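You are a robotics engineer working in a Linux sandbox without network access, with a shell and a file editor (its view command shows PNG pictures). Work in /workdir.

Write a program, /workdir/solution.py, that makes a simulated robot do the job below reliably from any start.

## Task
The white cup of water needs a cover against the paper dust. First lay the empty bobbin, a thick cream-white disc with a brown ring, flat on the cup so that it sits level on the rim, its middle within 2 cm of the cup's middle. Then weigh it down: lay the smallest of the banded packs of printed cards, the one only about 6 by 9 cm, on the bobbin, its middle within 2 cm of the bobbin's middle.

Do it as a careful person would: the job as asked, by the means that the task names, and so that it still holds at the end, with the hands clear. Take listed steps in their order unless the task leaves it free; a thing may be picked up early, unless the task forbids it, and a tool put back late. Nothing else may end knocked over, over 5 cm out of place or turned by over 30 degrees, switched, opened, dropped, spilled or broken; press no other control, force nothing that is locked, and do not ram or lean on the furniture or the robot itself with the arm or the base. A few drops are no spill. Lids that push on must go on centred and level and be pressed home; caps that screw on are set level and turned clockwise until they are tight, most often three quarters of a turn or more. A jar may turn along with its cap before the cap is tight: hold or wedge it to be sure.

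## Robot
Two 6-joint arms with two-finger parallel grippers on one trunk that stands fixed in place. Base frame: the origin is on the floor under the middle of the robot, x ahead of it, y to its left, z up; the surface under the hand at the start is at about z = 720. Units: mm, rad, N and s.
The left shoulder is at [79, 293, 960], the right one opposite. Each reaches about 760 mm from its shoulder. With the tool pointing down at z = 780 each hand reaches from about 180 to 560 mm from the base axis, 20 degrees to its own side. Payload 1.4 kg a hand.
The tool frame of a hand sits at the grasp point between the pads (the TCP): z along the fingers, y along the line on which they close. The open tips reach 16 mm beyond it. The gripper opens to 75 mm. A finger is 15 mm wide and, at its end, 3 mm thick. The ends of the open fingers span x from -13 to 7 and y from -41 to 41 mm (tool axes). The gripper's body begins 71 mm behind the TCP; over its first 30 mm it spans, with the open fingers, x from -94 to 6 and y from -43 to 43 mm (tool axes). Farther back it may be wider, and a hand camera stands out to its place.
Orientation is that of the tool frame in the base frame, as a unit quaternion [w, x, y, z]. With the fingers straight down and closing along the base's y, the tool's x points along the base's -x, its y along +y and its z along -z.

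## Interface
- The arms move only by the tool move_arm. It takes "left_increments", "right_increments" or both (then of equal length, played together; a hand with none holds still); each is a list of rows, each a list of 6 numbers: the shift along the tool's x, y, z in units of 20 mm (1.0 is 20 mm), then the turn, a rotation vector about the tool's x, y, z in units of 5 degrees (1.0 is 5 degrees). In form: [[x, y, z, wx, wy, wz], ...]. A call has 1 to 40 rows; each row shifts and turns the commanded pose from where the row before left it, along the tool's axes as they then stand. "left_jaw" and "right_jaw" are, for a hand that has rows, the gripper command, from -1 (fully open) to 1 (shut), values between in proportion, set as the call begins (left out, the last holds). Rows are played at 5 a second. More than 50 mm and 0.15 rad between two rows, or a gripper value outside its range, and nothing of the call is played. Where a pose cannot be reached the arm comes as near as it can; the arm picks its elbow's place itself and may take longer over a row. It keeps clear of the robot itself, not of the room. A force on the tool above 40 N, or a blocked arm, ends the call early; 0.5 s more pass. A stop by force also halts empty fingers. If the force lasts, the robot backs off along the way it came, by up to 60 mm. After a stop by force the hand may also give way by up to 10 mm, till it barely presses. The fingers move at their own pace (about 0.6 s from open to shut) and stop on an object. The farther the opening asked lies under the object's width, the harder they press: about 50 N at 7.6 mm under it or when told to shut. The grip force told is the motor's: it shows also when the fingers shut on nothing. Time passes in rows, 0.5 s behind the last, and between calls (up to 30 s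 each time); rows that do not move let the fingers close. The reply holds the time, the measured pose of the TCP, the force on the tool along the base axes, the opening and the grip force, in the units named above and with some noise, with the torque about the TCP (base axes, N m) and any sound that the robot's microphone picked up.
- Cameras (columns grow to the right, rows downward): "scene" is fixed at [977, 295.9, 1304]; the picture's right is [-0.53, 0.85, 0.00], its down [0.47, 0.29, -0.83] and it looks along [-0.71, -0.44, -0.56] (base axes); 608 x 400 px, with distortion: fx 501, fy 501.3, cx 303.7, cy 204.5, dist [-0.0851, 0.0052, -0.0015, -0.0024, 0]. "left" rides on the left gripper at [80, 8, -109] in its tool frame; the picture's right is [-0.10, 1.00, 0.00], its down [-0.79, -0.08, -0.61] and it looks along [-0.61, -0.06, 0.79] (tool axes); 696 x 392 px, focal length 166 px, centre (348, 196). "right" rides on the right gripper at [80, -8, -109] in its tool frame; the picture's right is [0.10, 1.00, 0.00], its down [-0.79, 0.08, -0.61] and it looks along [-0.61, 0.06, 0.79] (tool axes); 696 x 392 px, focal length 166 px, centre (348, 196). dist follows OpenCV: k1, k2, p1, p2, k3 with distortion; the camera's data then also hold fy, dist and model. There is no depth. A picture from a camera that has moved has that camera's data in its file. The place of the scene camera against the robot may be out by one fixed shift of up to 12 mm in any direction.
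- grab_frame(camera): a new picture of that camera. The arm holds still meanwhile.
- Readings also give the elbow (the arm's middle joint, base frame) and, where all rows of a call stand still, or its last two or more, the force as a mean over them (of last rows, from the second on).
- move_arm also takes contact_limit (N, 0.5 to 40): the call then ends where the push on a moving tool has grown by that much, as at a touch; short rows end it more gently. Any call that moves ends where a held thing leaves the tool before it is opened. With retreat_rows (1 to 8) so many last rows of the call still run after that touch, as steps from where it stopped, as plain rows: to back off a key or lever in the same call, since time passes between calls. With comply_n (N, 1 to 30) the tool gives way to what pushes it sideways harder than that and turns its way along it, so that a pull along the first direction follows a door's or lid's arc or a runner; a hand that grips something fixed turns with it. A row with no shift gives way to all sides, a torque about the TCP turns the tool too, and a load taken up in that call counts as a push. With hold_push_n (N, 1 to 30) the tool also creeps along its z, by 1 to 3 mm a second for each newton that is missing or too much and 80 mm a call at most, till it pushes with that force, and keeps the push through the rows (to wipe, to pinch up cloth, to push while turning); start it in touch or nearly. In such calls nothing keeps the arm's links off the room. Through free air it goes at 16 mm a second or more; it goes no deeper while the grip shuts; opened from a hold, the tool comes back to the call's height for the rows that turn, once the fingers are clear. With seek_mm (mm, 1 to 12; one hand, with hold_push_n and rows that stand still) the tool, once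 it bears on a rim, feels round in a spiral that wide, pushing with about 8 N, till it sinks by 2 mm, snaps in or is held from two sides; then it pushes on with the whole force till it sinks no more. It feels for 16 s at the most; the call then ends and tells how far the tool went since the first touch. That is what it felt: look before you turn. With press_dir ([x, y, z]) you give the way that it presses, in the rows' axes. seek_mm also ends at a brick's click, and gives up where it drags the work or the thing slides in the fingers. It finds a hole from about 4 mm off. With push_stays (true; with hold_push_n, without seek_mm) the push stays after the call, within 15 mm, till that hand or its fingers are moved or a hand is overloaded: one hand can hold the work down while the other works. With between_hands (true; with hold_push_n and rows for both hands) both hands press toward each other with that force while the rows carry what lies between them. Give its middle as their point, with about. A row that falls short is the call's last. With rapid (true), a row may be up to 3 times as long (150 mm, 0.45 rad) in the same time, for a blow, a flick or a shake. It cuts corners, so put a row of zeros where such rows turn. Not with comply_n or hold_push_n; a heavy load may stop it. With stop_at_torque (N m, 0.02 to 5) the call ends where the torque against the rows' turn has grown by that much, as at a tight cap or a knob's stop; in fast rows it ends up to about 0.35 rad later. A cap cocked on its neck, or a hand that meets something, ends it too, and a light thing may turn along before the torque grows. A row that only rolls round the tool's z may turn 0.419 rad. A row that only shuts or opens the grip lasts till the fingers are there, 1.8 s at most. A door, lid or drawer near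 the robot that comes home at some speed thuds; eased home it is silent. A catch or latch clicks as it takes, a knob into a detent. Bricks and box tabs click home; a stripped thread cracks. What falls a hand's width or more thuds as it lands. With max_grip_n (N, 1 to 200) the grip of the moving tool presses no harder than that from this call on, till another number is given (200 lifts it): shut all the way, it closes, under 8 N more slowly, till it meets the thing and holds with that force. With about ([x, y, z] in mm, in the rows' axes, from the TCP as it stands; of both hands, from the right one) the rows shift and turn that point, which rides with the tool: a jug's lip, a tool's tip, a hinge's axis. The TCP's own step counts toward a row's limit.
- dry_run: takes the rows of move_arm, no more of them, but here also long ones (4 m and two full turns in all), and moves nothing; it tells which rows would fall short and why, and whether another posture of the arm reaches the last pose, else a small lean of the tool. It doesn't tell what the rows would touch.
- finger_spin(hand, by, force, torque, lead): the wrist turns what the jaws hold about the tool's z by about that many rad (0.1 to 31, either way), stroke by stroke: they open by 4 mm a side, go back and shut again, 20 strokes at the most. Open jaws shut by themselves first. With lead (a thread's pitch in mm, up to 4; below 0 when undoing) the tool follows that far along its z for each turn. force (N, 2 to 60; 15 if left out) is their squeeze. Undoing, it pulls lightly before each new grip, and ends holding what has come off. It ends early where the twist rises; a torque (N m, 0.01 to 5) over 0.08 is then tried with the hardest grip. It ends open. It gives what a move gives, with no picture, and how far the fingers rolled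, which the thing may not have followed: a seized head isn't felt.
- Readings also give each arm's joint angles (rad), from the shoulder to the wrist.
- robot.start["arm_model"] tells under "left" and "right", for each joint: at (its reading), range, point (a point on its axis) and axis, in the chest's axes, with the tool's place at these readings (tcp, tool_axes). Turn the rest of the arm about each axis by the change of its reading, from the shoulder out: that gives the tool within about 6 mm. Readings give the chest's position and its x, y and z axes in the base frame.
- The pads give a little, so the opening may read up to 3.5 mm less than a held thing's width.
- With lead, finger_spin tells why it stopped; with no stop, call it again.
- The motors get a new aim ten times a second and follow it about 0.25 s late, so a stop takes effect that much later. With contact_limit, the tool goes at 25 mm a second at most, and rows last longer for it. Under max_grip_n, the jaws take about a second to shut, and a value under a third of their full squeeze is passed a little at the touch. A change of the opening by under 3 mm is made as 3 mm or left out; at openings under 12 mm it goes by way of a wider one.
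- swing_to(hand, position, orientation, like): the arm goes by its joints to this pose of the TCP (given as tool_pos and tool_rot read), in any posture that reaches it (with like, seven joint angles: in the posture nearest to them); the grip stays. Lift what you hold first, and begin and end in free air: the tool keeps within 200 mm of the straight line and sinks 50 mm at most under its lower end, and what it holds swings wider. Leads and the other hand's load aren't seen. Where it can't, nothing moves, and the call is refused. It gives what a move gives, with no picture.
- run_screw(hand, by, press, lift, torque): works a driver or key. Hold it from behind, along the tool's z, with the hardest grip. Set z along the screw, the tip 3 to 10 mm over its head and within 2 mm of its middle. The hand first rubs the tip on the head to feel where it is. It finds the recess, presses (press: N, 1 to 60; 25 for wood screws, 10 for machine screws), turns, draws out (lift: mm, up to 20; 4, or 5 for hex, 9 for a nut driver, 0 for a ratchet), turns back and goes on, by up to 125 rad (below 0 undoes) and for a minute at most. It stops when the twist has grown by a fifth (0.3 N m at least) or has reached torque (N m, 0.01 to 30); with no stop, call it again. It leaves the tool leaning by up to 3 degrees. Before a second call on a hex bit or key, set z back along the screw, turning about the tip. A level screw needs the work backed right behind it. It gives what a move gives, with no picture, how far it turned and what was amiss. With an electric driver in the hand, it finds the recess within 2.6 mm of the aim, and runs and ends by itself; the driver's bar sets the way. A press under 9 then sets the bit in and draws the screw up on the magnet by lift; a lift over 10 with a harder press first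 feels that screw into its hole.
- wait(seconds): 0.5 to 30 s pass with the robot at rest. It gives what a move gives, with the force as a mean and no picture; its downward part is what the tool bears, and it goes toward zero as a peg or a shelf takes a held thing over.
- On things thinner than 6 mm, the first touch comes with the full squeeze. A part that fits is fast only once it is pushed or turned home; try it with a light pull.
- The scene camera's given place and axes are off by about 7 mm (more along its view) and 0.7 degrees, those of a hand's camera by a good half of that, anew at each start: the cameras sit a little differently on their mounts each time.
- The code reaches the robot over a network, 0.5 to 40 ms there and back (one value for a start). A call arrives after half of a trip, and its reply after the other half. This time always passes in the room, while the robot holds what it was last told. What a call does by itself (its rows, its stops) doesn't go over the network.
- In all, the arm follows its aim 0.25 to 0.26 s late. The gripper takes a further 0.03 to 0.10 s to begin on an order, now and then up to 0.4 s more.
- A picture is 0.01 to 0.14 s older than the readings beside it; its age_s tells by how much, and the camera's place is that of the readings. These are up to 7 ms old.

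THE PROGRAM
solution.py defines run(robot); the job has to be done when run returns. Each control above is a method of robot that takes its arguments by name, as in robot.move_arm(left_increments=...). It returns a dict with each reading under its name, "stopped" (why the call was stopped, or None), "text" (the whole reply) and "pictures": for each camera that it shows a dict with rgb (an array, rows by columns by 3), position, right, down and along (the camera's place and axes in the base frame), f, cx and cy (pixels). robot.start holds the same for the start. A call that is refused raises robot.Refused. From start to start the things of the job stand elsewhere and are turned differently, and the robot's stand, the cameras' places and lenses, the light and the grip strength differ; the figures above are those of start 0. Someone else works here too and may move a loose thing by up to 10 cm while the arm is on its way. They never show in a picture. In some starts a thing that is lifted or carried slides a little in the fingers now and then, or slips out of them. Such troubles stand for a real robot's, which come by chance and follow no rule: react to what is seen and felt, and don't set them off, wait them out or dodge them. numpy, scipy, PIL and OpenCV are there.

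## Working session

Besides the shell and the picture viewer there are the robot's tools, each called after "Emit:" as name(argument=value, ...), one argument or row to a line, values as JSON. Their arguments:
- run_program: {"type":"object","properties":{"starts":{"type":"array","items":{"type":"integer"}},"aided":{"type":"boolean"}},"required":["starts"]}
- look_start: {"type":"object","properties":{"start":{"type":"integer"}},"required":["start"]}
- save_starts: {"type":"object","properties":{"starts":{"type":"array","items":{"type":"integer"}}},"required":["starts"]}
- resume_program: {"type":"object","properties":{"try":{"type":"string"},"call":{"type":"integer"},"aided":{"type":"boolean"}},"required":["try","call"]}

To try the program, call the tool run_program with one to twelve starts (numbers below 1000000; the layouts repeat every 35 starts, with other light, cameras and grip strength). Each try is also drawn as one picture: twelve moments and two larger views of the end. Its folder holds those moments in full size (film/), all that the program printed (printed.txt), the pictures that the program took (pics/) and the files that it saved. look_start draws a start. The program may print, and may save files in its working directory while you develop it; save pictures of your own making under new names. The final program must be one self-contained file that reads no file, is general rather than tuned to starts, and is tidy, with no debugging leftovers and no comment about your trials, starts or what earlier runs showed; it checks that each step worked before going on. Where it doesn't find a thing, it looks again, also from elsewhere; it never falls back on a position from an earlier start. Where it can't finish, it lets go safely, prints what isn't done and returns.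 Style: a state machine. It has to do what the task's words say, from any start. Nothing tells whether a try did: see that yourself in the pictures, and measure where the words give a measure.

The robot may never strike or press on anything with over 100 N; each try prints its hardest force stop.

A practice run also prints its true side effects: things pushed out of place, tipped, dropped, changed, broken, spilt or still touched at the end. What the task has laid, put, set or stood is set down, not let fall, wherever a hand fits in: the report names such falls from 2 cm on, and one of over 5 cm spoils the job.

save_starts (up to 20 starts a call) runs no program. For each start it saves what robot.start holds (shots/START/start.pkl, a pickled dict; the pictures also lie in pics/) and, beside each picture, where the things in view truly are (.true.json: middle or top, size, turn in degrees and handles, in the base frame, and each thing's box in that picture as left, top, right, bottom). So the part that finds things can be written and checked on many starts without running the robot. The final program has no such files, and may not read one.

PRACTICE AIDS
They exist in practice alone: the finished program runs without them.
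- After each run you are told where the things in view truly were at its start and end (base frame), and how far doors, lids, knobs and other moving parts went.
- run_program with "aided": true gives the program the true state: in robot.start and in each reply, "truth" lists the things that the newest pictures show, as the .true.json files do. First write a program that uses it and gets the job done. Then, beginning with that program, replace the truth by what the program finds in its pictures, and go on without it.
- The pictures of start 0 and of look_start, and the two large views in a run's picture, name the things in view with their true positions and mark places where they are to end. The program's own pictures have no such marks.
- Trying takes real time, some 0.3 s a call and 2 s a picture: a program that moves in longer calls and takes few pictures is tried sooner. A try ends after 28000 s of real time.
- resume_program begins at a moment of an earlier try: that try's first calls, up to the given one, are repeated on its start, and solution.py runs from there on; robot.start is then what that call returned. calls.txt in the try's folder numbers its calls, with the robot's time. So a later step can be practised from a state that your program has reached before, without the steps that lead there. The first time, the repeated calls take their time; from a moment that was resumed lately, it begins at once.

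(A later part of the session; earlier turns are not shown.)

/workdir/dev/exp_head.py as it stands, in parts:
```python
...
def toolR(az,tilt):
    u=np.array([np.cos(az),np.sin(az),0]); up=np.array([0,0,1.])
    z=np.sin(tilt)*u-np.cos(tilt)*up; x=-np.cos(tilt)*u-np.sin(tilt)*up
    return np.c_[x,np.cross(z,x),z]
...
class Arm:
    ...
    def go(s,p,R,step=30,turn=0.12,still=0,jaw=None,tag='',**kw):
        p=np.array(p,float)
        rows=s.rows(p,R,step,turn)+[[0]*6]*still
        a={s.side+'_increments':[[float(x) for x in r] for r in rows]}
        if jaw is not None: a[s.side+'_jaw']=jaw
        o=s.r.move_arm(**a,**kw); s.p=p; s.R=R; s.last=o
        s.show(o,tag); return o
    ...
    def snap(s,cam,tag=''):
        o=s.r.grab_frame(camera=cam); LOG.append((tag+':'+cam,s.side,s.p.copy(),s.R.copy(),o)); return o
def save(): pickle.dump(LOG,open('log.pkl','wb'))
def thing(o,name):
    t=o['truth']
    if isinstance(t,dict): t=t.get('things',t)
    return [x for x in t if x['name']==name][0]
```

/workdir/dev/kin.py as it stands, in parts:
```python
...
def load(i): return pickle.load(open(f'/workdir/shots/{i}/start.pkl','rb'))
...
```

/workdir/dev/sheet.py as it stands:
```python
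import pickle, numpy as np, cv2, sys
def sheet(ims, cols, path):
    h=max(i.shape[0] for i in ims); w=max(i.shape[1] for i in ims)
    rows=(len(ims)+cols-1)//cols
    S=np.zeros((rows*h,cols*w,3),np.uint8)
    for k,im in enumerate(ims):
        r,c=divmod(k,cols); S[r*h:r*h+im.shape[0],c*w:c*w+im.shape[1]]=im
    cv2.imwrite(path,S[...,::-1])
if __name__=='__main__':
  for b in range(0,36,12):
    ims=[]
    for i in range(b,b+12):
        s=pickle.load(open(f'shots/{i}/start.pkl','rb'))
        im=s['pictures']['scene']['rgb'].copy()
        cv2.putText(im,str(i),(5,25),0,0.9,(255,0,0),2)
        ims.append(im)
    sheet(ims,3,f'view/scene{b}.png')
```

```bash
cd /workdir && ls runs/003_start0 runs/003_start0/pics | head -40; cut -c1-330 runs/003_start0/printed.txt | grep -v "^left_\|^chest" | head -90
```

```text
runs/003_start0:
calls.txt
film
film.png
log.pkl
pics
printed.txt
solution.py

runs/003_start0/pics:
000_left.json
000_left.png
000_right.json
000_right.png
000_scene.json
000_scene.png
002_right.json
002_right.png
003_scene.json
003_scene.png
005_right.json
005_right.png
006_scene.json
006_scene.png
008_right.json
008_right.png
009_scene.json
009_scene.png
045_right.json
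045_right.png
046_scene.json
046_scene.png
049_right.json
049_right.png
050_scene.json
050_scene.png
052_right.json
052_right.png
053_scene.json
053_scene.png
['Refused', 'start']
[{'name': 'empty bobbin', 'centre': [433.0, -117.0, 733.0], 'size': [72.0, 72.0, 26.0], 'yaw': 75.0, 'tilt': 0, 'foot_top_z': [720.0, 746.0]}, {'name': 'wetting cup', 'centre': [641.0, -90.0, 758.0], 'size': [74.0, 72.0, 75.0], 'yaw': 116.0, 'tilt': 0, 'foot_top_z': [720.0, 795.0]}, {'name': 'small banded card pack', 'centre': [
above t 3.3 cmd [ 433. -117.  883.] err [-3.1 -3.3 -0.6] rot [-0.3  0.5  0.2] F [-3.8, -3.4, 0.2] op 75.0 0.1 stop None []
t: 3.3
right_tool_pos: [429.9, -120.3, 882.4]
right_tool_rot: [0.288, -0.215, 0.93, 0.07]
right_force: [-3.8, -3.4, 0.2]
right_torque: [-0.03, 0.09, 0.04]
right_opening: 75.0
right_finger_force: 0.1
right_joint angles: [0.45, 0.248, 0.0, 2.016, 0.276, 1.564, -0.002]
right_elbow: [135.9, -263.0, 1216.1]
right joints allow a turn about the tool's z of: [2.094, -2.094]
taken
dict_keys(['stopped', 'text', 'taken', 'truth', 'pictures'])
h80 t 4.5 cmd [ 433. -117.  813.] err [1.9 0.9 4.4] rot [-0.1 -0.3  0.2] F [0.3, 0.6, 2.8] op 75.0 0.1 stop None []
h40 t 5.4 cmd [ 433. -117.  773.] err [2.2 1.1 3.6] rot [-0.2 -0.3  0.3] F [-0.2, -0.1, 2.8] op 75.0 0.1 stop None []
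still t 6.7 cmd [ 433. -117.  773.] err [2.1 1.1 3.5] rot [-0.2 -0.3  0.3] F [0.5, 0.0, 2.4] op 75.0 0.2 stop None []
lat t 7.4 cmd [ 432.6 -116.1  773. ] err [2.1 1.  3.7] rot [-0.1 -0.3  0.2] F [0.1, -0.6, 1.6] op 75.0 0.0 stop None []
lat t 8.1 cmd [ 432.1 -115.2  773. ] err [ 2.7 -0.1  3.6] rot [-0.1 -0.3  0.2] F [0.8, -0.2, 1.5] op 75.0 0.0 stop None []
lat t 8.8 cmd [ 431.7 -114.3  773. ] err [ 2.8 -0.7  3.3] rot [-0.1 -0.2  0.2] F [-0.8, -1.1, 2.5] op 75.0 0.1 stop None []
lat t 9.6 cmd [ 431.2 -113.4  773. ] err [ 2.9 -1.   3.2] rot [-0.1 -0.2  0.2] F [-0.2, -1.1, 1.2] op 75.0 0.0 stop None []
lat t 10.3 cmd [ 430.8 -112.5  773. ] err [ 2.6 -0.7  3.4] rot [-0.1 -0.2  0.2] F [0.5, -1.2, 1.7] op 75.0 0.0 stop None []
lat t 11.0 cmd [ 430.4 -111.6  773. ] err [ 2.6 -1.1  3.3] rot [-0.1 -0.2  0.2] F [0.2, -1.3, 1.9] op 75.0 0.1 stop None []
lat t 11.7 cmd [ 430.8 -112.5  773. ] err [ 2.1 -0.3  3.3] rot [-0.1 -0.3  0.2] F [0.1, -0.3, 1.5] op 75.0 0.0 stop None []
lat t 12.4 cmd [ 431.2 -113.4  773. ] err [1.8 0.3 3.2] rot [-0.1 -0.3  0.2] F [1.3, 0.8, 1.5] op 75.0 0.0 stop None []
lat t 13.1 cmd [ 431.7 -114.3  773. ] err [1.6 0.6 3. ] rot [-0.1 -0.2  0.3] F [0.8, -0.3, 1.8] op 75.0 0.0 stop None []
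lat t 13.8 cmd [ 432.1 -115.2  773. ] err [1.4 1.  3. ] rot [-0.1 -0.2  0.3] F [1.0, 0.0, 2.3] op 75.0 0.0 stop None []
lat t 14.5 cmd [ 432.6 -116.1  773. ] err [1.  1.8 3.1] rot [-0.1 -0.2  0.3] F [1.1, 0.5, 1.0] op 75.0 0.0 stop None []
lat t 15.2 cmd [ 433. -117.  773.] err [0.9 2.1 3. ] rot [ 0.  -0.2  0.3] F [0.2, 1.1, 1.8] op 75.0 0.1 stop None []
lat t 16.0 cmd [ 433.4 -117.9  773. ] err [1.  2.3 2.8] rot [ 0.  -0.2  0.3] F [0.6, 1.6, 2.0] op 75.0 0.0 stop None []
lat t 16.7 cmd [ 433.9 -118.8  773. ] err [1.3 1.3 2.8] rot [ 0.2 -0.3  0.4] F [-0.2, 0.5, 1.3] op 75.0 0.0 stop None []
up t 17.4 cmd [ 433.9 -118.8  774. ] err [1.3 1.3 1.8] rot [ 0.2 -0.3  0.4] F [-0.3, 1.0, 1.2] op 75.0 0.0 stop None []
up t 18.1 cmd [ 433.9 -118.8  775. ] err [1.4 1.2 0.8] rot [ 0.2 -0.3  0.4] F [0.4, 0.5, 0.6] op 75.0 0.0 stop None []
up t 18.8 cmd [ 433.9 -118.8  776. ] err [ 1.3  1.1 -0.2] rot [ 0.2 -0.3  0.4] F [1.0, 0.8, -1.1] op 75.0 0.1 stop None []
up t 19.5 cmd [ 433.9 -118.8  777. ] err [ 0.8  0.9 -1.4] rot [ 0.1 -0.   0.4] F [0.9, 0.3, -1.1] op 75.0 0.1 stop None []
up t 20.2 cmd [ 433.9 -118.8  778. ] err [ 0.8  0.8 -2.4] rot [ 0.1 -0.   0.4] F [1.3, 2.0, -1.6] op 75.0 0.1 stop None []
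up t 20.9 cmd [ 433.9 -118.8  779. ] err [-0.5  0.4 -4.1] rot [0.2 0.3 0.4] F [0.8, 1.6, -2.6] op 75.0 0.1 stop None []
up t 21.6 cmd [ 433.9 -118.8  778. ] err [-0.6  0.4 -3.2] rot [0.2 0.3 0.4] F [0.1, 0.9, -0.5] op 75.0 0.0 stop None []
up t 22.4 cmd [ 433.9 -118.8  777. ] err [-0.6  0.3 -2.2] rot [0.2 0.3 0.4] F [0.4, 1.0, 0.0] op 75.0 0.1 stop None []
up t 23.1 cmd [ 433.9 -118.8  776. ] err [-0.6  0.3 -1.2] rot [0.2 0.3 0.4] F [-0.2, 0.6, -0.2] op 75.0 0.0 stop None []
up t 23.8 cmd [ 433.9 -118.8  775. ] err [-0.5  0.4 -0.2] rot [0.2 0.3 0.4] F [-0.5, 0.7, 0.2] op 75.0 0.0 stop None []
up t 24.5 cmd [ 433.9 -118.8  774. ] err [-0.1  0.5  1.1] rot [0.2 0.2 0.4] F [1.7, 1.6, -0.6] op 75.0 0.1 stop None []
up t 25.2 cmd [ 433.9 -118.8  773. ] err [0.7 0.7 2.2] rot [ 0.1 -0.   0.4] F [-0.4, 0.8, 1.6] op 75.0 0.1 stop None []
up t 25.9 cmd [ 433.9 -118.8  772. ] err [1.2 1.1 3.7] rot [ 0.2 -0.3  0.4] F [-0.1, 0.0, 1.3] op 75.0 0.1 stop None []
up t 26.6 cmd [ 433.9 -118.8  771. ] err [1.3 1.1 4.4] rot [ 0.2 -0.3  0.4] F [-0.6, -0.3, 2.1] op 75.0 0.1 stop None []
above t 27.9 cmd [ 433. -117.  883.] err [-1.  -2.4 -5.9] rot [0.  0.7 0.2] F [-0.9, -0.6, -3.4] op 75.0 0.0 stop None []
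tilt65 t 30.6 cmd [ 600. -350.  850.] err [-1.   1.5  1.1] rot [-0.2  0.3 -0.3] F [-0.8, -0.4, 2.1] op 75.0 0.2 stop None []
{'stopped': None, 'text': 'right hand would fall short: row 7 (row 7: the arm is stretched; short by 8.0 mm and 0.0 rad; no clear posture reaches the last pose from here; it does with the tool turned by [-0.052, -0.524, 0.0] rad about the base axes)', 'right hand would fall short': 'row 7 (row 7: the arm is stretched; short by 8
down t 33.1 cmd [ 600. -350.  810.] err [2.5 0.7 6.3] rot [-0.1 -0.5 -0.2] F [0.3, -0.3, 2.2] op 75.0 0.1 stop None []
down t 34.8 cmd [ 600. -350.  790.] err [0.9 0.8 3.9] rot [-0.1 -0.2 -0.2] F [-2.0, 0.3, 2.5] op 75.0 0.0 stop None []
down t 36.1 cmd [ 600. -350.  780.] err [-0.6  0.9  1.8] rot [ 0.1  0.3 -0.2] F [-2.7, 0.7, 2.7] op 75.0 0.0 stop None []
down t 37.5 cmd [ 600. -350.  770.] err [-1.2  0.8  2. ] rot [-0.   0.4 -0.1] F [-2.7, 2.1, 1.6] op 75.0 0.0 stop None []
down t 38.8 cmd [ 600. -350.  760.] err [-1.3  1.2  1.8] rot [-0.   0.4 -0.1] F [-3.3, 0.3, 2.8] op 75.0 0.2 stop None []
down t 40.1 cmd [ 600. -350.  750.] err [-1.6  0.9  2. ] rot [-0.   0.4 -0.1] F [-2.6, 0.6, 2.2] op 75.0 0.1 stop None []
down t 41.3 cmd [ 600. -350.  745.] err [-1.2  1.   5. ] rot [ 0.1  0.2 -0.2] F [-4.4, 0.3, 6.3] op 75.0 0.1 stop None []
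down t 42.4 cmd [ 600. -350.  740.] err [-1.1  0.9  9.8] rot [-0.   0.3 -0.1] F [-7.7, 1.4, 11.2] op 75.0 0.1 stop None []
up t 43.7 cmd [ 600. -350.  840.] err [ 0.2  0.1 -4.6] rot [-0.   0.2 -0.1] F [0.0, 1.6, -2.1] op 75.0 0.0 stop None []
```

View /workdir/runs/003_start0/film.png

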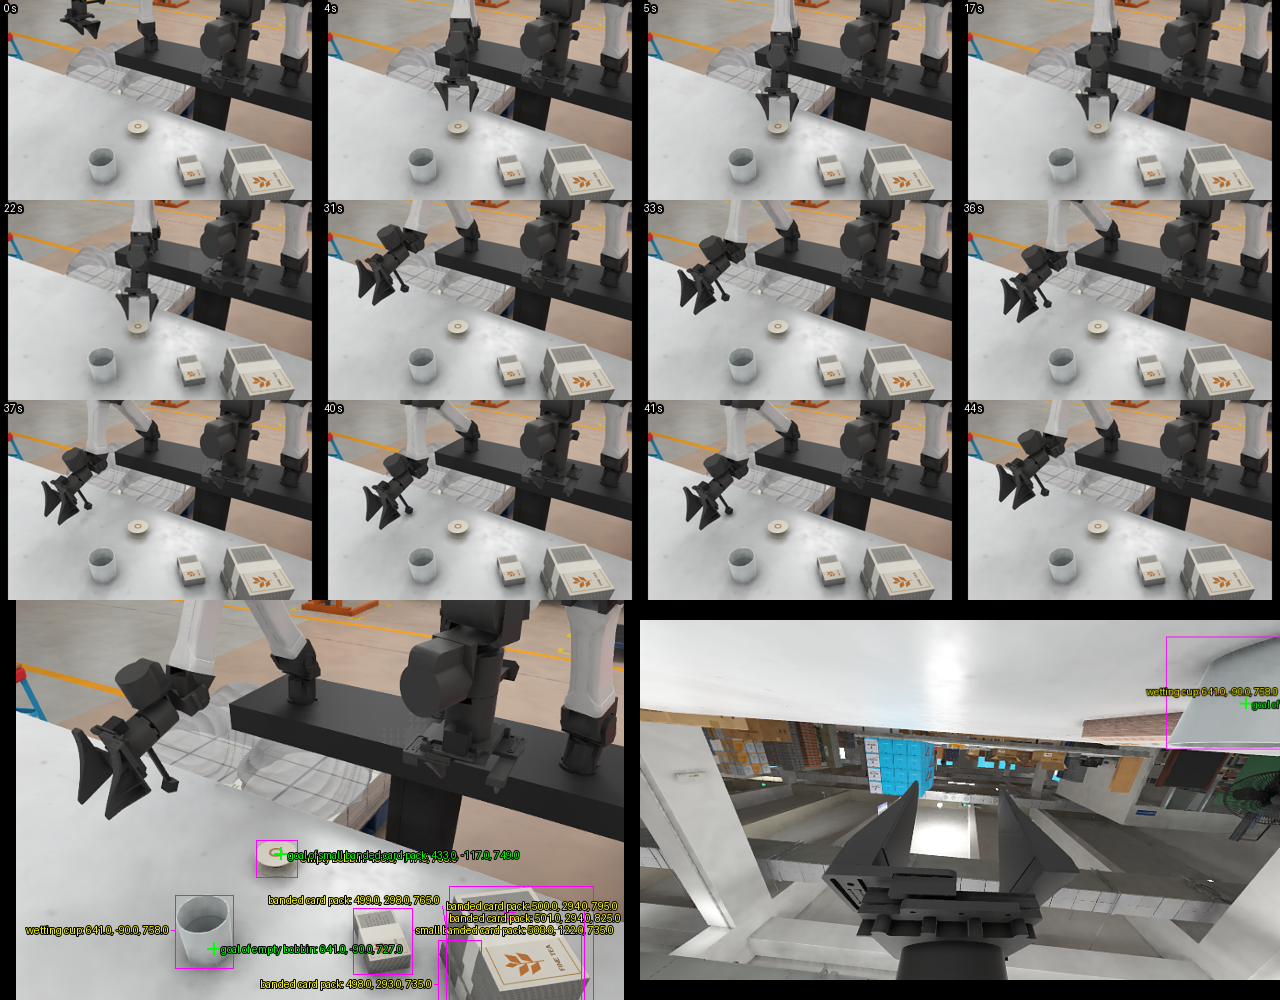

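```bash
cd /workdir && cat > dev/mk.py <<'E'
import sys, cv2, numpy as np
sys.path.insert(0,'/workdir/dev')
from sheet import sheet
d=sys.argv[1]; cols=int(sys.argv[2]); ims=[]
for n in sys.argv[3:]:
    im=cv2.imread(f'{d}/pics/{n}.png')[...,::-1].copy(); cv2.putText(im,n,(5,20),0,0.6,(255,0,0),2); ims.append(im)
sheet(ims,cols,'/workdir/view/m.png')
E
ls runs/003_start0/pics/*.png | tail -8; python3 dev/mk.py runs/003_start0 2 002_right 005_right 008_right 009_scene 066_right 067_scene
```

```text
runs/003_start0/pics/061_right.png
runs/003_start0/pics/062_scene.png
runs/003_start0/pics/064_right.png
runs/003_start0/pics/065_scene.png
runs/003_start0/pics/067_right.png
runs/003_start0/pics/068_scene.png
runs/003_start0/pics/070_right.png
runs/003_start0/pics/071_scene.png[ WARN:0@0.047] global loadsave.cpp:275 findDecoder imread_('runs/003_start0/pics/066_right.png'): can't open/read file: check file path/integrity
Traceback (most recent call last):
  File "/workdir/dev/mk.py", line 6, in <module>
    im=cv2.imread(f'{d}/pics/{n}.png')[...,::-1].copy(); cv2.putText(im,n,(5,20),0,0.6,(255,0,0),2); ims.append(im)
       ~~~~~~~~~~~~~~~~~~~~~~~~~~~~~~~^^^^^^^^^^
TypeError: 'NoneType' object is not subscriptable
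```

View /workdir/view/m.png

```text
The path /workdir/view/m.png does not exist. Please provide a valid path.
```

```bash
cd /workdir && python3 dev/mk.py runs/003_start0 2 002_right 005_right 008_right 009_scene 070_right 071_scene
```

```text
(no output)
```

View /workdir/view/m.png

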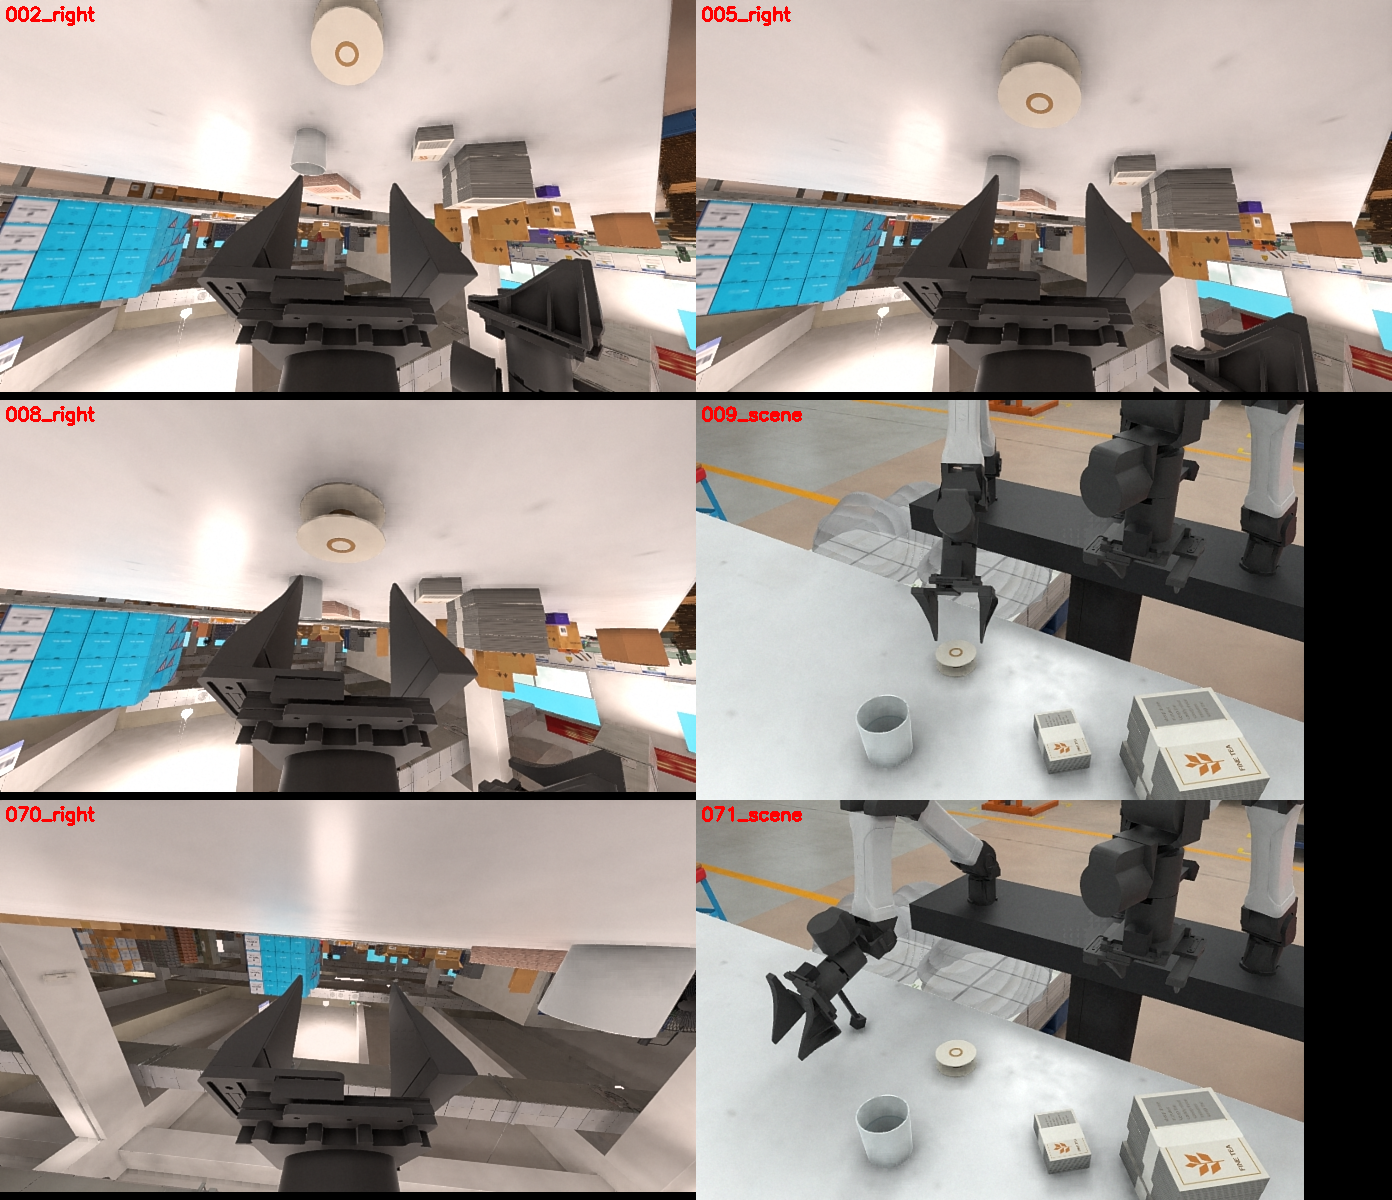

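```bash
cd /workdir && cat > dev/ov.py <<'E'
import sys, pickle, cv2, numpy as np
sys.path.insert(0,'/workdir/dev')
from sheet import sheet
def proj(p,X):
    d=np.asarray(X,float)-p['position']; z=d@p['along']; x=d@p['right']/z; y=d@p['down']/z
    if 'dist' in p:
        k1,k2,p1,p2,k3=p['dist']; r2=x*x+y*y; f=1+k1*r2+k2*r2*r2+k3*r2**3
        x,y=x*f+2*p1*x*y+p2*(r2+2*x*x),y*f+p1*(r2+2*y*y)+2*p2*x*y
    return np.stack([p['cx']+p['f']*x,p['cy']+p.get('fy',p['f'])*y],-1),z
def wires(t):
    c=np.array(t['centre']); s=np.array(t['size']); out=[]
    if 'pack' in t['name']:
        a=np.radians(t['yaw']); u=np.array([np.cos(a),np.sin(a),0]); v=np.array([-np.sin(a),np.cos(a),0])
        for z in (-1,1):
            out.append(np.array([c+u*s[0]/2*i+v*s[1]/2*j+[0,0,z*s[2]/2] for i,j in ((1,1),(1,-1),(-1,-1),(-1,1),(1,1))]))
    else:
        a=np.linspace(0,2*np.pi,49)
        for z in t['foot_top_z']:
            out.append(np.c_[c[0]+36*np.cos(a),c[1]+36*np.sin(a),a*0+z])
    return out
def draw(p,things,k=2):
    im=cv2.resize(p['rgb'],None,fx=k,fy=k,interpolation=cv2.INTER_CUBIC)
    for t in things:
        for w in wires(t):
            uv,z=proj(p,w)
            if z.min()>5: cv2.polylines(im,[np.round(((uv+.5)*k-.5)*16).astype(np.int32)],False,(255,0,0),1,cv2.LINE_AA,4)
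    return im
if __name__=='__main__':
    L=pickle.load(open('runs/003_start0/log.pkl','rb'))
    print([l for l in L if ':right' in l[0]][0][4]['truth'][0])
    ims=[]
    for l in L:
        if l[4].get('pictures',{}).get('right') is not None:
            p=l[4]['pictures']['right']; ims.append(draw(p,l[4]['truth'])[0:520,400:1392])
    sheet([ims[0],ims[2],ims[3],ims[-1]],2,'view/m.png')
E
python3 dev/ov.py
```

```text
{'name': 'empty bobbin', 'centre': [433.0, -117.0, 733.0], 'size': [72.0, 72.0, 26.0], 'yaw': 75.0, 'tilt': 0, 'foot_top_z': [720.0, 746.0]}
```

View /workdir/view/m.png

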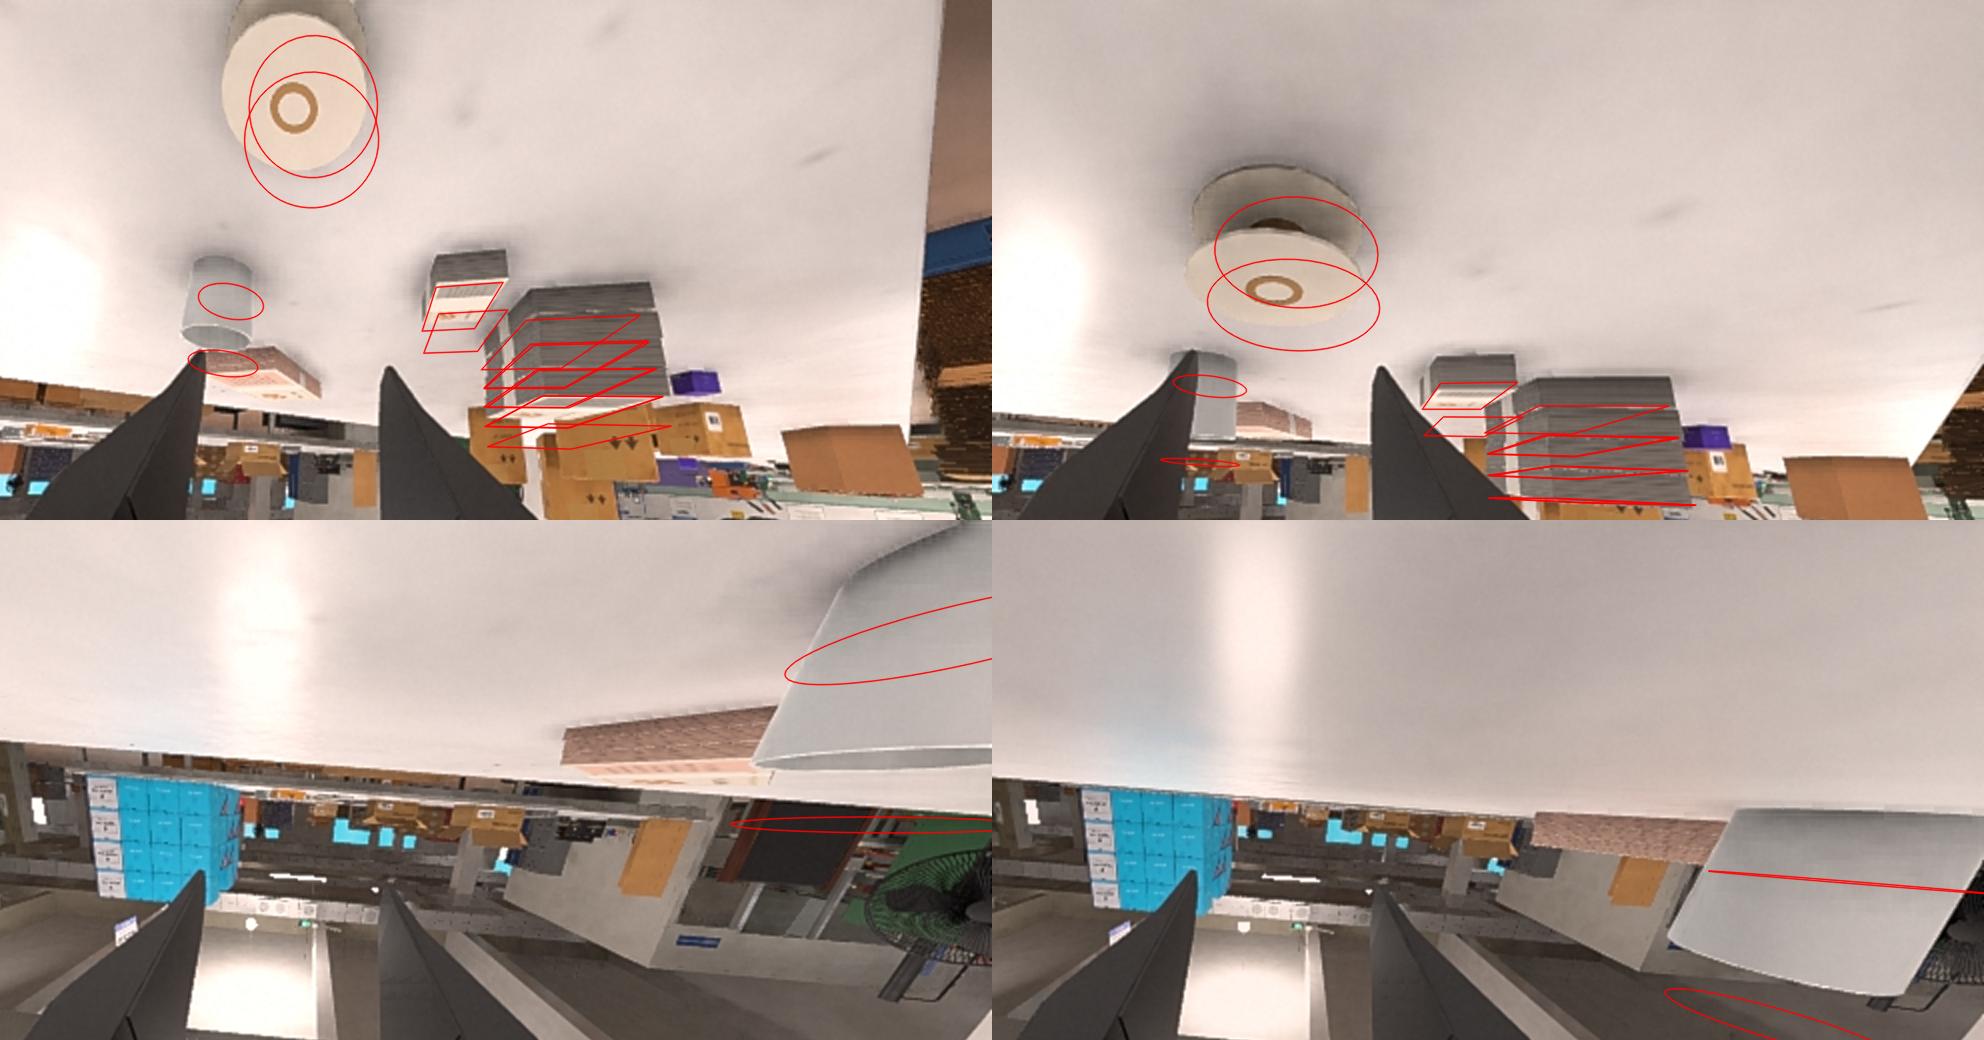

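```bash
cd /workdir && cat dev/exp_head.py > solution.py; cat >> solution.py <<'E'
def run(robot):
    A=Arm(robot,'right'); B=Arm(robot,'left')
    try:
        b=np.array(thing(robot.start,'empty bobbin')['centre'])
        c=np.array(thing(robot.start,'wetting cup')['centre'])
        k=np.array(thing(robot.start,'small banded card pack')['centre'])
        B.go([300,450,980],toolR(0.5,0),tag='park')
        def az(p): return np.arctan2(p[1]+300,p[0]-60)
        A.go(b+[0,0,200],toolR(az(b),0),tag='b')
        for t,h in ((0,120),(0,50),(20,100),(20,45),(35,100),(35,45),(50,100),(50,60)):
            A.go(b+[0,0,h],toolR(az(b),np.radians(t)),tag=f'b{t}_{h}'); A.snap('right',f'b{t}_{h}')
        A.go(b+[0,0,200],toolR(az(b),np.radians(30)),tag='b')
        for t,h in ((25,200),(25,120),(25,75),(40,200),(40,120),(40,75),(52,200),(52,120),(52,80)):
            A.go(c+[0,0,h],toolR(az(c),np.radians(t)),tag=f'c{t}_{h}'); A.snap('right',f'c{t}_{h}')
        A.go(c+[0,0,200],toolR(az(c),np.radians(30)),tag='c')
        for t,h in ((25,200),(25,100),(25,50),(35,100),(35,50),(48,100),(48,50)):
            A.go(k+[0,0,h],toolR(np.radians(42),np.radians(t)),tag=f'k{t}_{h}'); A.snap('right',f'k{t}_{h}')
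        A.go(k+[0,0,200],toolR(np.radians(42),np.radians(30)),tag='k')
    finally: save()
E
```

```text
(no output)
```

Emit:
run_program(
  starts=[22,32,19],
  aided=true,
)

```text
start 22: the program ran to its end; ended at 38 s after 53 calls; force stops 0; side effects: none; picture: runs/004_start22/film.png
truly, at the start (base frame, mm): empty bobbin middle [385.0, -166.0, 733.0], turned -161.0 degrees; wetting cup middle [532.0, -252.0, 758.0], turned -97.0 degrees; small banded card pack middle [430.0, -8.0, 735.0], turned -138.0 degrees; banded card pack middle [501.0, 161.0, 825.0], turned -142.0 degrees; banded card pack middle [500.0, 161.0, 795.0], turned -141.0 degrees; banded card pack middle [499.0, 165.0, 765.0], turned -140.0 degrees; banded card pack middle [498.0, 160.0, 735.0], turned -139.0 degrees
truly, at the end (base frame, mm): empty bobbin middle [385.0, -166.0, 733.0], turned -161.0 degrees; wetting cup middle [532.0, -252.0, 758.0], turned -97.0 degrees; small banded card pack middle [430.0, -8.0, 735.0], turned -138.0 degrees; banded card pack middle [501.0, 161.0, 825.0], turned -142.0 degrees; banded card pack middle [500.0, 161.0, 795.0], turned -141.0 degrees; banded card pack middle [499.0, 165.0, 765.0], turned -140.0 degrees; banded card pack middle [498.0, 160.0, 735.0], turned -139.0 degrees; small upright carton middle [580.0, 730.0, 820.0], turned -110.0 degrees
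 0.8 -0.1] F [1.4, -0.1, -4.4] op 75.1 0.1 stop None []
b50_60 t 13.9 cmd [ 385. -166.  793.] err [2.2 0.9 2.6] rot [ 0.2 -0.4  0. ] F [-0.4, -0.8, 2.3] op 75.1 0.0 stop None []
b t 15.4 cmd [ 385. -166.  933.] err [-0.9  0.4 -1.1] rot [-0.1 -0.  -0.4] F [2.3, 0.3, -0.3] op 75.1 0.1 stop None []
c25_200 t 17.1 cmd [ 532. -252.  958.] err [-2.   2.7  4.1] rot [-0.2 -0.9 -0.5] F [-10.4, -0.5, -3.6] op 75.1 0.1 stop None []
c25_120 t 18.3 cmd [ 532. -252.  878.] err [-0.3  1.3  8.1] rot [-0.1 -0.8 -0.3] F [4.3, 1.6, 0.9] op 75.1 0.0 stop None []
c25_75 t 19.2 cmd [ 532. -252.  833.] err [1.1 0.8 7.2] rot [-0.1 -0.8 -0.2] F [-0.9, -0.5, 2.6] op 75.1 0.2 stop None []
c40_200 t 20.8 cmd [ 532. -252.  958.] err [ 0.5 -0.2 -4.6] rot [-0.2  0.7  0. ] F [8.3, 2.4, 1.0] op 75.1 0.1 stop None []
c40_120 t 22.0 cmd [ 532. -252.  878.] err [ 0.  -0.2  7. ] rot [-0.2 -0.4 -0.1] F [-2.5, -1.1, 2.1] op 75.1 0.1 stop None []
c40_75 t 22.9 cmd [ 532. -252.  833.] err [1.  0.1 7.8] rot [-0.2 -0.5 -0.1] F [2.4, 0.4, 2.1] op 75.1 0.1 stop None []
c52_200 t 24.5 cmd [ 532. -252.  958.] err [-0.8  0.4 -6. ] rot [-0.2  0.8  0.2] F [0.4, -0.6, -4.0] op 75.1 0.1 stop None []
c52_120 t 25.6 cmd [ 532. -252.  878.] err [0.8 1.6 6.6] rot [-0.1 -0.4 -0. ] F [0.9, -0.6, 2.0] op 75.1 0.0 stop None []
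c52_80 t 26.6 cmd [ 532. -252.  838.] err [-0.3  0.9  6.4] rot [-0.2 -0.4  0. ] F [0.7, 0.8, 1.7] op 75.1 0.0 stop None []
c t 27.9 cmd [ 532. -252.  958.] err [-1.4 -1.3  0.9] rot [-0.1 -0.4  0. ] F [-8.8, -0.2, -3.0] op 75.1 0.0 stop None []
k25_200 t 30.2 cmd [430.  -8. 935.] err [-1.1 -0.6  2.5] rot [ 0.4 -0.5  0.4] F [-7.2, -6.4, -2.6] op 75.1 0.0 stop None []
k25_100 t 31.6 cmd [430.  -8. 835.] err [-0.3  2.1  7.3] rot [ 0.4 -0.7  0.2] F [0.4, 0.7, 1.5] op 75.1 0.1 stop None []
k25_50 t 32.5 cmd [430.  -8. 785.] err [0.5 3.2 7.3] rot [ 0.4 -0.7  0.2] F [-0.3, -0.2, 2.8] op 75.1 0.1 stop None []
k35_100 t 33.5 cmd [430.  -8. 835.] err [-3.5 -0.1 -3. ] rot [ 0.2  0.6 -0.3] F [5.1, 5.5, -1.8] op 75.1 0.0 stop None []
k35_50 t 34.4 cmd [430.  -8. 785.] err [-2.1  2.9  6.3] rot [ 0.1 -0.6 -0.3] F [-2.2, -1.4, 2.3] op 75.1 0.0 stop None []
k48_100 t 35.3 cmd [430.  -8. 835.] err [-2.4  1.3 -3.9] rot [ 0.3  0.7 -0.2] F [4.8, 4.7, -2.4] op 75.1 0.0 stop None []
k48_50 t 36.3 cmd [430.  -8. 785.] err [0.5 1.5 5.6] rot [ 0.2 -0.5 -0.1] F [-2.5, -0.6, 3.4] op 75.1 0.1 stop None []
k t 37.8 cmd [430.  -8. 935.] err [-0.9  2.8  3.3] rot [-0.3 -0.9 -0.1] F [-3.5, -3.5, -2.5] op 75.1 0.1 stop None []

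start 32: the program ran to its end; ended at 37 s after 53 calls; force stops 0; side effects: none; picture: runs/004_start32/film.png
truly, at the start (base frame, mm): empty bobbin middle [405.0, -183.0, 733.0], turned 46.0 degrees; wetting cup middle [517.0, -144.0, 758.0], turned -156.0 degrees; small banded card pack middle [502.0, 99.0, 735.0], turned -138.0 degrees; banded card pack middle [450.0, 268.0, 825.0], turned -142.0 degrees; banded card pack middle [449.0, 268.0, 795.0], turned -141.0 degrees; banded card pack middle [448.0, 272.0, 765.0], turned -140.0 degrees; banded card pack middle [447.0, 267.0, 735.0], turned -139.0 degrees
truly, at the end (base frame, mm): empty bobbin middle [405.0, -183.0, 733.0], turned 46.0 degrees; wetting cup middle [517.0, -144.0, 758.0], turned -156.0 degrees; small banded card pack middle [502.0, 99.0, 735.0], turned -138.0 degrees; banded card pack middle [450.0, 268.0, 825.0], turned -142.0 degrees; banded card pack middle [449.0, 268.0, 795.0], turned -141.0 degrees; banded card pack middle [448.0, 272.0, 765.0], turned -140.0 degrees; banded card pack middle [447.0, 267.0, 735.0], turned -139.0 degrees; banded sleeve pack middle [896.0, 81.0, 755.0], turned -129.0 degrees; banded sleeve pack middle [897.0, 80.0, 741.0], turned -129.0 degrees; banded sleeve pack middle [899.0, 79.0, 727.0], turned -128.0 degrees
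.7] op 75.0 0.1 stop None []
b50_60 t 13.1 cmd [ 405. -183.  793.] err [1.4 1.7 3.9] rot [ 0.1 -0.4  0.2] F [-0.6, -0.1, 4.2] op 75.0 0.0 stop None []
b t 14.6 cmd [ 405. -183.  933.] err [-1.1 -0.5 -1.7] rot [ 0.  -0.2 -0.1] F [-4.6, -3.3, -2.4] op 75.0 0.0 stop None []
c25_200 t 16.1 cmd [ 517. -144.  958.] err [-1.3  0.   3.6] rot [-0.  -0.4 -0. ] F [-9.4, -3.6, -3.5] op 75.0 0.1 stop None []
c25_120 t 17.3 cmd [ 517. -144.  878.] err [0.  1.3 8.1] rot [-0.1 -0.6 -0. ] F [-0.7, -0.1, 2.3] op 75.0 0.1 stop None []
c25_75 t 18.3 cmd [ 517. -144.  833.] err [0.2 2.5 7.6] rot [-0.1 -0.4 -0.1] F [-2.5, -1.6, 1.7] op 75.0 0.1 stop None []
c40_200 t 19.8 cmd [ 517. -144.  958.] err [ 0.7 -0.2 -4.1] rot [-0.   0.4  0.1] F [8.2, 2.7, 1.3] op 75.0 0.0 stop None []
c40_120 t 21.0 cmd [ 517. -144.  878.] err [0.9 1.4 5.5] rot [-0.  -0.4  0.1] F [0.6, 0.7, 2.8] op 75.0 0.0 stop None []
c40_75 t 22.0 cmd [ 517. -144.  833.] err [0.2 1.8 7.2] rot [-0.  -0.6  0.1] F [-0.3, -0.1, 1.0] op 75.0 0.1 stop None []
c52_200 t 23.5 cmd [ 517. -144.  958.] err [-2.6 -0.5 -8.6] rot [0.  1.1 0.2] F [-1.4, -0.7, -2.5] op 75.0 0.0 stop None []
c52_120 t 24.7 cmd [ 517. -144.  878.] err [-0.3  1.6  7.7] rot [ 0.  -0.4  0.2] F [-0.9, -1.7, 1.5] op 75.0 0.0 stop None []
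c52_80 t 25.7 cmd [ 517. -144.  838.] err [-0.5  1.8  6.9] rot [ 0.  -0.4  0.2] F [0.7, -0.4, 2.3] op 75.0 0.1 stop None []
c t 27.0 cmd [ 517. -144.  958.] err [-2.2  0.1  2.7] rot [-0.2 -0.3 -0.1] F [-8.1, -3.0, -3.7] op 75.0 0.1 stop None []
k25_200 t 29.0 cmd [502.  99. 935.] err [  2.  -61.8  10.5] rot [ 2.7 -2.2  5.4] F [-4.2, -2.3, -0.3] op 75.0 0.0 stop None []
k25_100 t 30.3 cmd [502.  99. 835.] err [  2.8 -61.7  -0.5] rot [ 2.8 -0.9  5.5] F [9.1, 7.0, -0.2] op 75.0 0.1 stop None []
k25_50 t 31.3 cmd [502.  99. 785.] err [  6.4 -58.9  18. ] rot [ 2.9 -2.6  5.6] F [3.7, 3.0, 1.4] op 75.0 0.0 stop None []
k35_100 t 32.3 cmd [502.  99. 835.] err [  1.8 -64.2   0.6] rot [ 3.7 -0.1  5. ] F [0.8, -0.2, -0.4] op 75.0 0.1 stop None []
k35_50 t 33.2 cmd [502.  99. 785.] err [  6.7 -59.9  16.2] rot [ 3.8 -2.1  5. ] F [0.0, 0.3, 1.7] op 75.0 0.1 stop None []
k48_100 t 34.2 cmd [502.  99. 835.] err [  4.5 -63.    1.6] rot [ 4.7 -0.6  4.1] F [5.4, 5.6, -1.5] op 75.0 0.0 stop None []
k48_50 t 35.2 cmd [502.  99. 785.] err [  7.5 -59.6  14.5] rot [ 4.7 -2.   4.1] F [0.4, -0.4, 2.2] op 75.0 0.1 stop None []
k t 36.7 cmd [502.  99. 935.] err [  5.1 -63.4   8.3] rot [ 3.1 -2.2  5. ] F [-9.1, -6.0, -1.9] op 75.0 0.0 stop None []

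start 19: the program ran to its end; ended at 39 s after 53 calls; force stops 0; side effects: none; picture: runs/004_start19/film.png
truly, at the start (base frame, mm): empty bobbin middle [388.0, -128.0, 733.0], turned -56.0 degrees; wetting cup middle [615.0, -103.0, 758.0], turned -1.0 degrees; small banded card pack middle [457.0, 115.0, 735.0], turned -138.0 degrees; banded card pack middle [451.0, 281.0, 825.0], turned -142.0 degrees; banded card pack middle [450.0, 281.0, 795.0], turned -141.0 degrees; banded card pack middle [449.0, 285.0, 765.0], turned -140.0 degrees; banded card pack middle [448.0, 280.0, 735.0], turned -139.0 degrees
truly, at the end (base frame, mm): empty bobbin middle [388.0, -128.0, 733.0], turned -56.0 degrees; wetting cup middle [615.0, -103.0, 758.0], turned -1.0 degrees; small banded card pack middle [457.0, 115.0, 735.0], turned -138.0 degrees; banded card pack middle [451.0, 281.0, 825.0], turned -142.0 degrees; banded card pack middle [450.0, 281.0, 795.0], turned -141.0 degrees; banded card pack middle [449.0, 285.0, 765.0], turned -140.0 degrees; banded card pack middle [448.0, 280.0, 735.0], turned -139.0 degrees; small upright carton middle [530.0, 630.0, 820.0], turned -110.0 degrees; low sample box middle [420.0, 750.0, 740.0], turned -63.0 degrees
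 t 13.6 cmd [ 388. -128.  793.] err [1.6 0.7 2.9] rot [ 0.3 -0.3 -0.1] F [-0.5, 1.1, 3.2] op 74.9 0.0 stop None []
b t 15.3 cmd [ 388. -128.  933.] err [-2.4  0.1 -0.4] rot [-0.2 -0.  -0.3] F [-5.0, -3.2, -2.3] op 74.9 0.0 stop None []
c25_200 t 17.2 cmd [ 615. -103.  958.] err [-36.9  -2.2   0. ] rot [-0.7 -2.7 -1.5] F [4.3, 2.2, 1.7] op 74.9 0.0 stop None []
c25_120 t 18.4 cmd [ 615. -103.  878.] err [-39.2  -2.4 -12.9] rot [-0.7 -0.3 -1.5] F [9.7, 3.2, 1.0] op 74.9 0.0 stop None []
c25_75 t 19.4 cmd [ 615. -103.  833.] err [-35.9  -1.1   1.7] rot [-0.7 -1.9 -1.5] F [0.3, -0.1, 2.7] op 74.9 0.1 stop None []
c40_200 t 20.9 cmd [ 615. -103.  958.] err [-40.3  -4.  -10.7] rot [-0.9 -0.2 -1.2] F [3.6, 1.5, 0.3] op 74.9 0.1 stop None []
c40_120 t 22.1 cmd [ 615. -103.  878.] err [-37.5  -2.2   4.1] rot [-0.9 -1.7 -1.2] F [-4.2, -0.8, 2.6] op 74.9 0.0 stop None []
c40_75 t 23.1 cmd [ 615. -103.  833.] err [-37.4  -1.    3.6] rot [-0.9 -1.7 -1.2] F [1.3, 0.7, 1.8] op 74.9 0.1 stop None []
c52_200 t 24.6 cmd [ 615. -103.  958.] err [-38.5  -3.3 -10.2] rot [-1.1 -0.6 -1. ] F [2.7, 1.7, -1.7] op 74.9 0.0 stop None []
c52_120 t 25.8 cmd [ 615. -103.  878.] err [-37.   -2.2   2.4] rot [-1.1 -1.3 -0.9] F [0.7, 0.8, 2.0] op 74.9 0.0 stop None []
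c52_80 t 26.8 cmd [ 615. -103.  838.] err [-35.2  -2.1   3.4] rot [-1.2 -1.5 -0.9] F [0.2, 0.4, 2.9] op 74.9 0.2 stop None []
c t 28.2 cmd [ 615. -103.  958.] err [-40.3  -3.8   1.5] rot [-0.9 -1.8 -1.3] F [-12.2, -4.7, -3.4] op 74.9 0.1 stop None []
k25_200 t 30.8 cmd [457. 115. 935.] err [-44.   -9.7  -3.1] rot [-0.7 -1.6 -1.6] F [-8.9, -11.1, -3.8] op 74.9 0.1 stop None []
k25_100 t 32.1 cmd [457. 115. 835.] err [-42.4  -6.6   0.9] rot [-0.7 -1.8 -1.5] F [1.0, 0.6, 2.8] op 74.9 0.1 stop None []
k25_50 t 33.1 cmd [457. 115. 785.] err [-41.6  -5.8   3.5] rot [-0.8 -1.9 -1.5] F [-0.9, 0.4, 2.1] op 74.9 0.1 stop None []
k35_100 t 34.1 cmd [457. 115. 835.] err [-42.8  -8.3 -10.5] rot [-0.9 -0.5 -1.2] F [5.0, 6.0, -1.7] op 74.9 0.0 stop None []
k35_50 t 35.1 cmd [457. 115. 785.] err [-41.   -5.3   2.9] rot [-1.  -1.8 -1.1] F [3.6, 3.6, 1.1] op 74.9 0.1 stop None []
k48_100 t 36.1 cmd [457. 115. 835.] err [-41.7  -7.7  -9.8] rot [-1.1 -0.7 -1.1] F [3.9, 4.1, -3.1] op 74.9 0.0 stop None []
k48_50 t 37.1 cmd [457. 115. 785.] err [-39.6  -4.6   1.2] rot [-1.1 -1.8 -0.9] F [-0.5, -0.1, 2.8] op 74.9 0.1 stop None []
k t 38.7 cmd [457. 115. 935.] err [-44.2  -7.7  -1. ] rot [-0.2 -1.9 -1.9] F [-8.1, -9.8, -2.5] op 74.9 0.1 stop None []
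```

```bash
cd /workdir && cat > dev/mk2.py <<'E'
import sys, cv2, numpy as np, pickle, re
sys.path.insert(0,'/workdir/dev')
from sheet import sheet
d=sys.argv[1]; cols=int(sys.argv[2]); pat=sys.argv[3]; ims=[]
for l in pickle.load(open(d+'/log.pkl','rb')):
    for c,p in l[4].get('pictures',{}).items():
        if re.search(pat,l[0]):
            im=p['rgb'][:260,170:530].copy() if c!='scene' else p['rgb'].copy()
            cv2.putText(im,l[0],(5,250),0,0.5,(255,0,0),1); ims.append(im)
sheet(ims,cols,'/workdir/view/m.png')
E
python3 dev/mk2.py runs/004_start22 5 .
```

```text
(no output)
```

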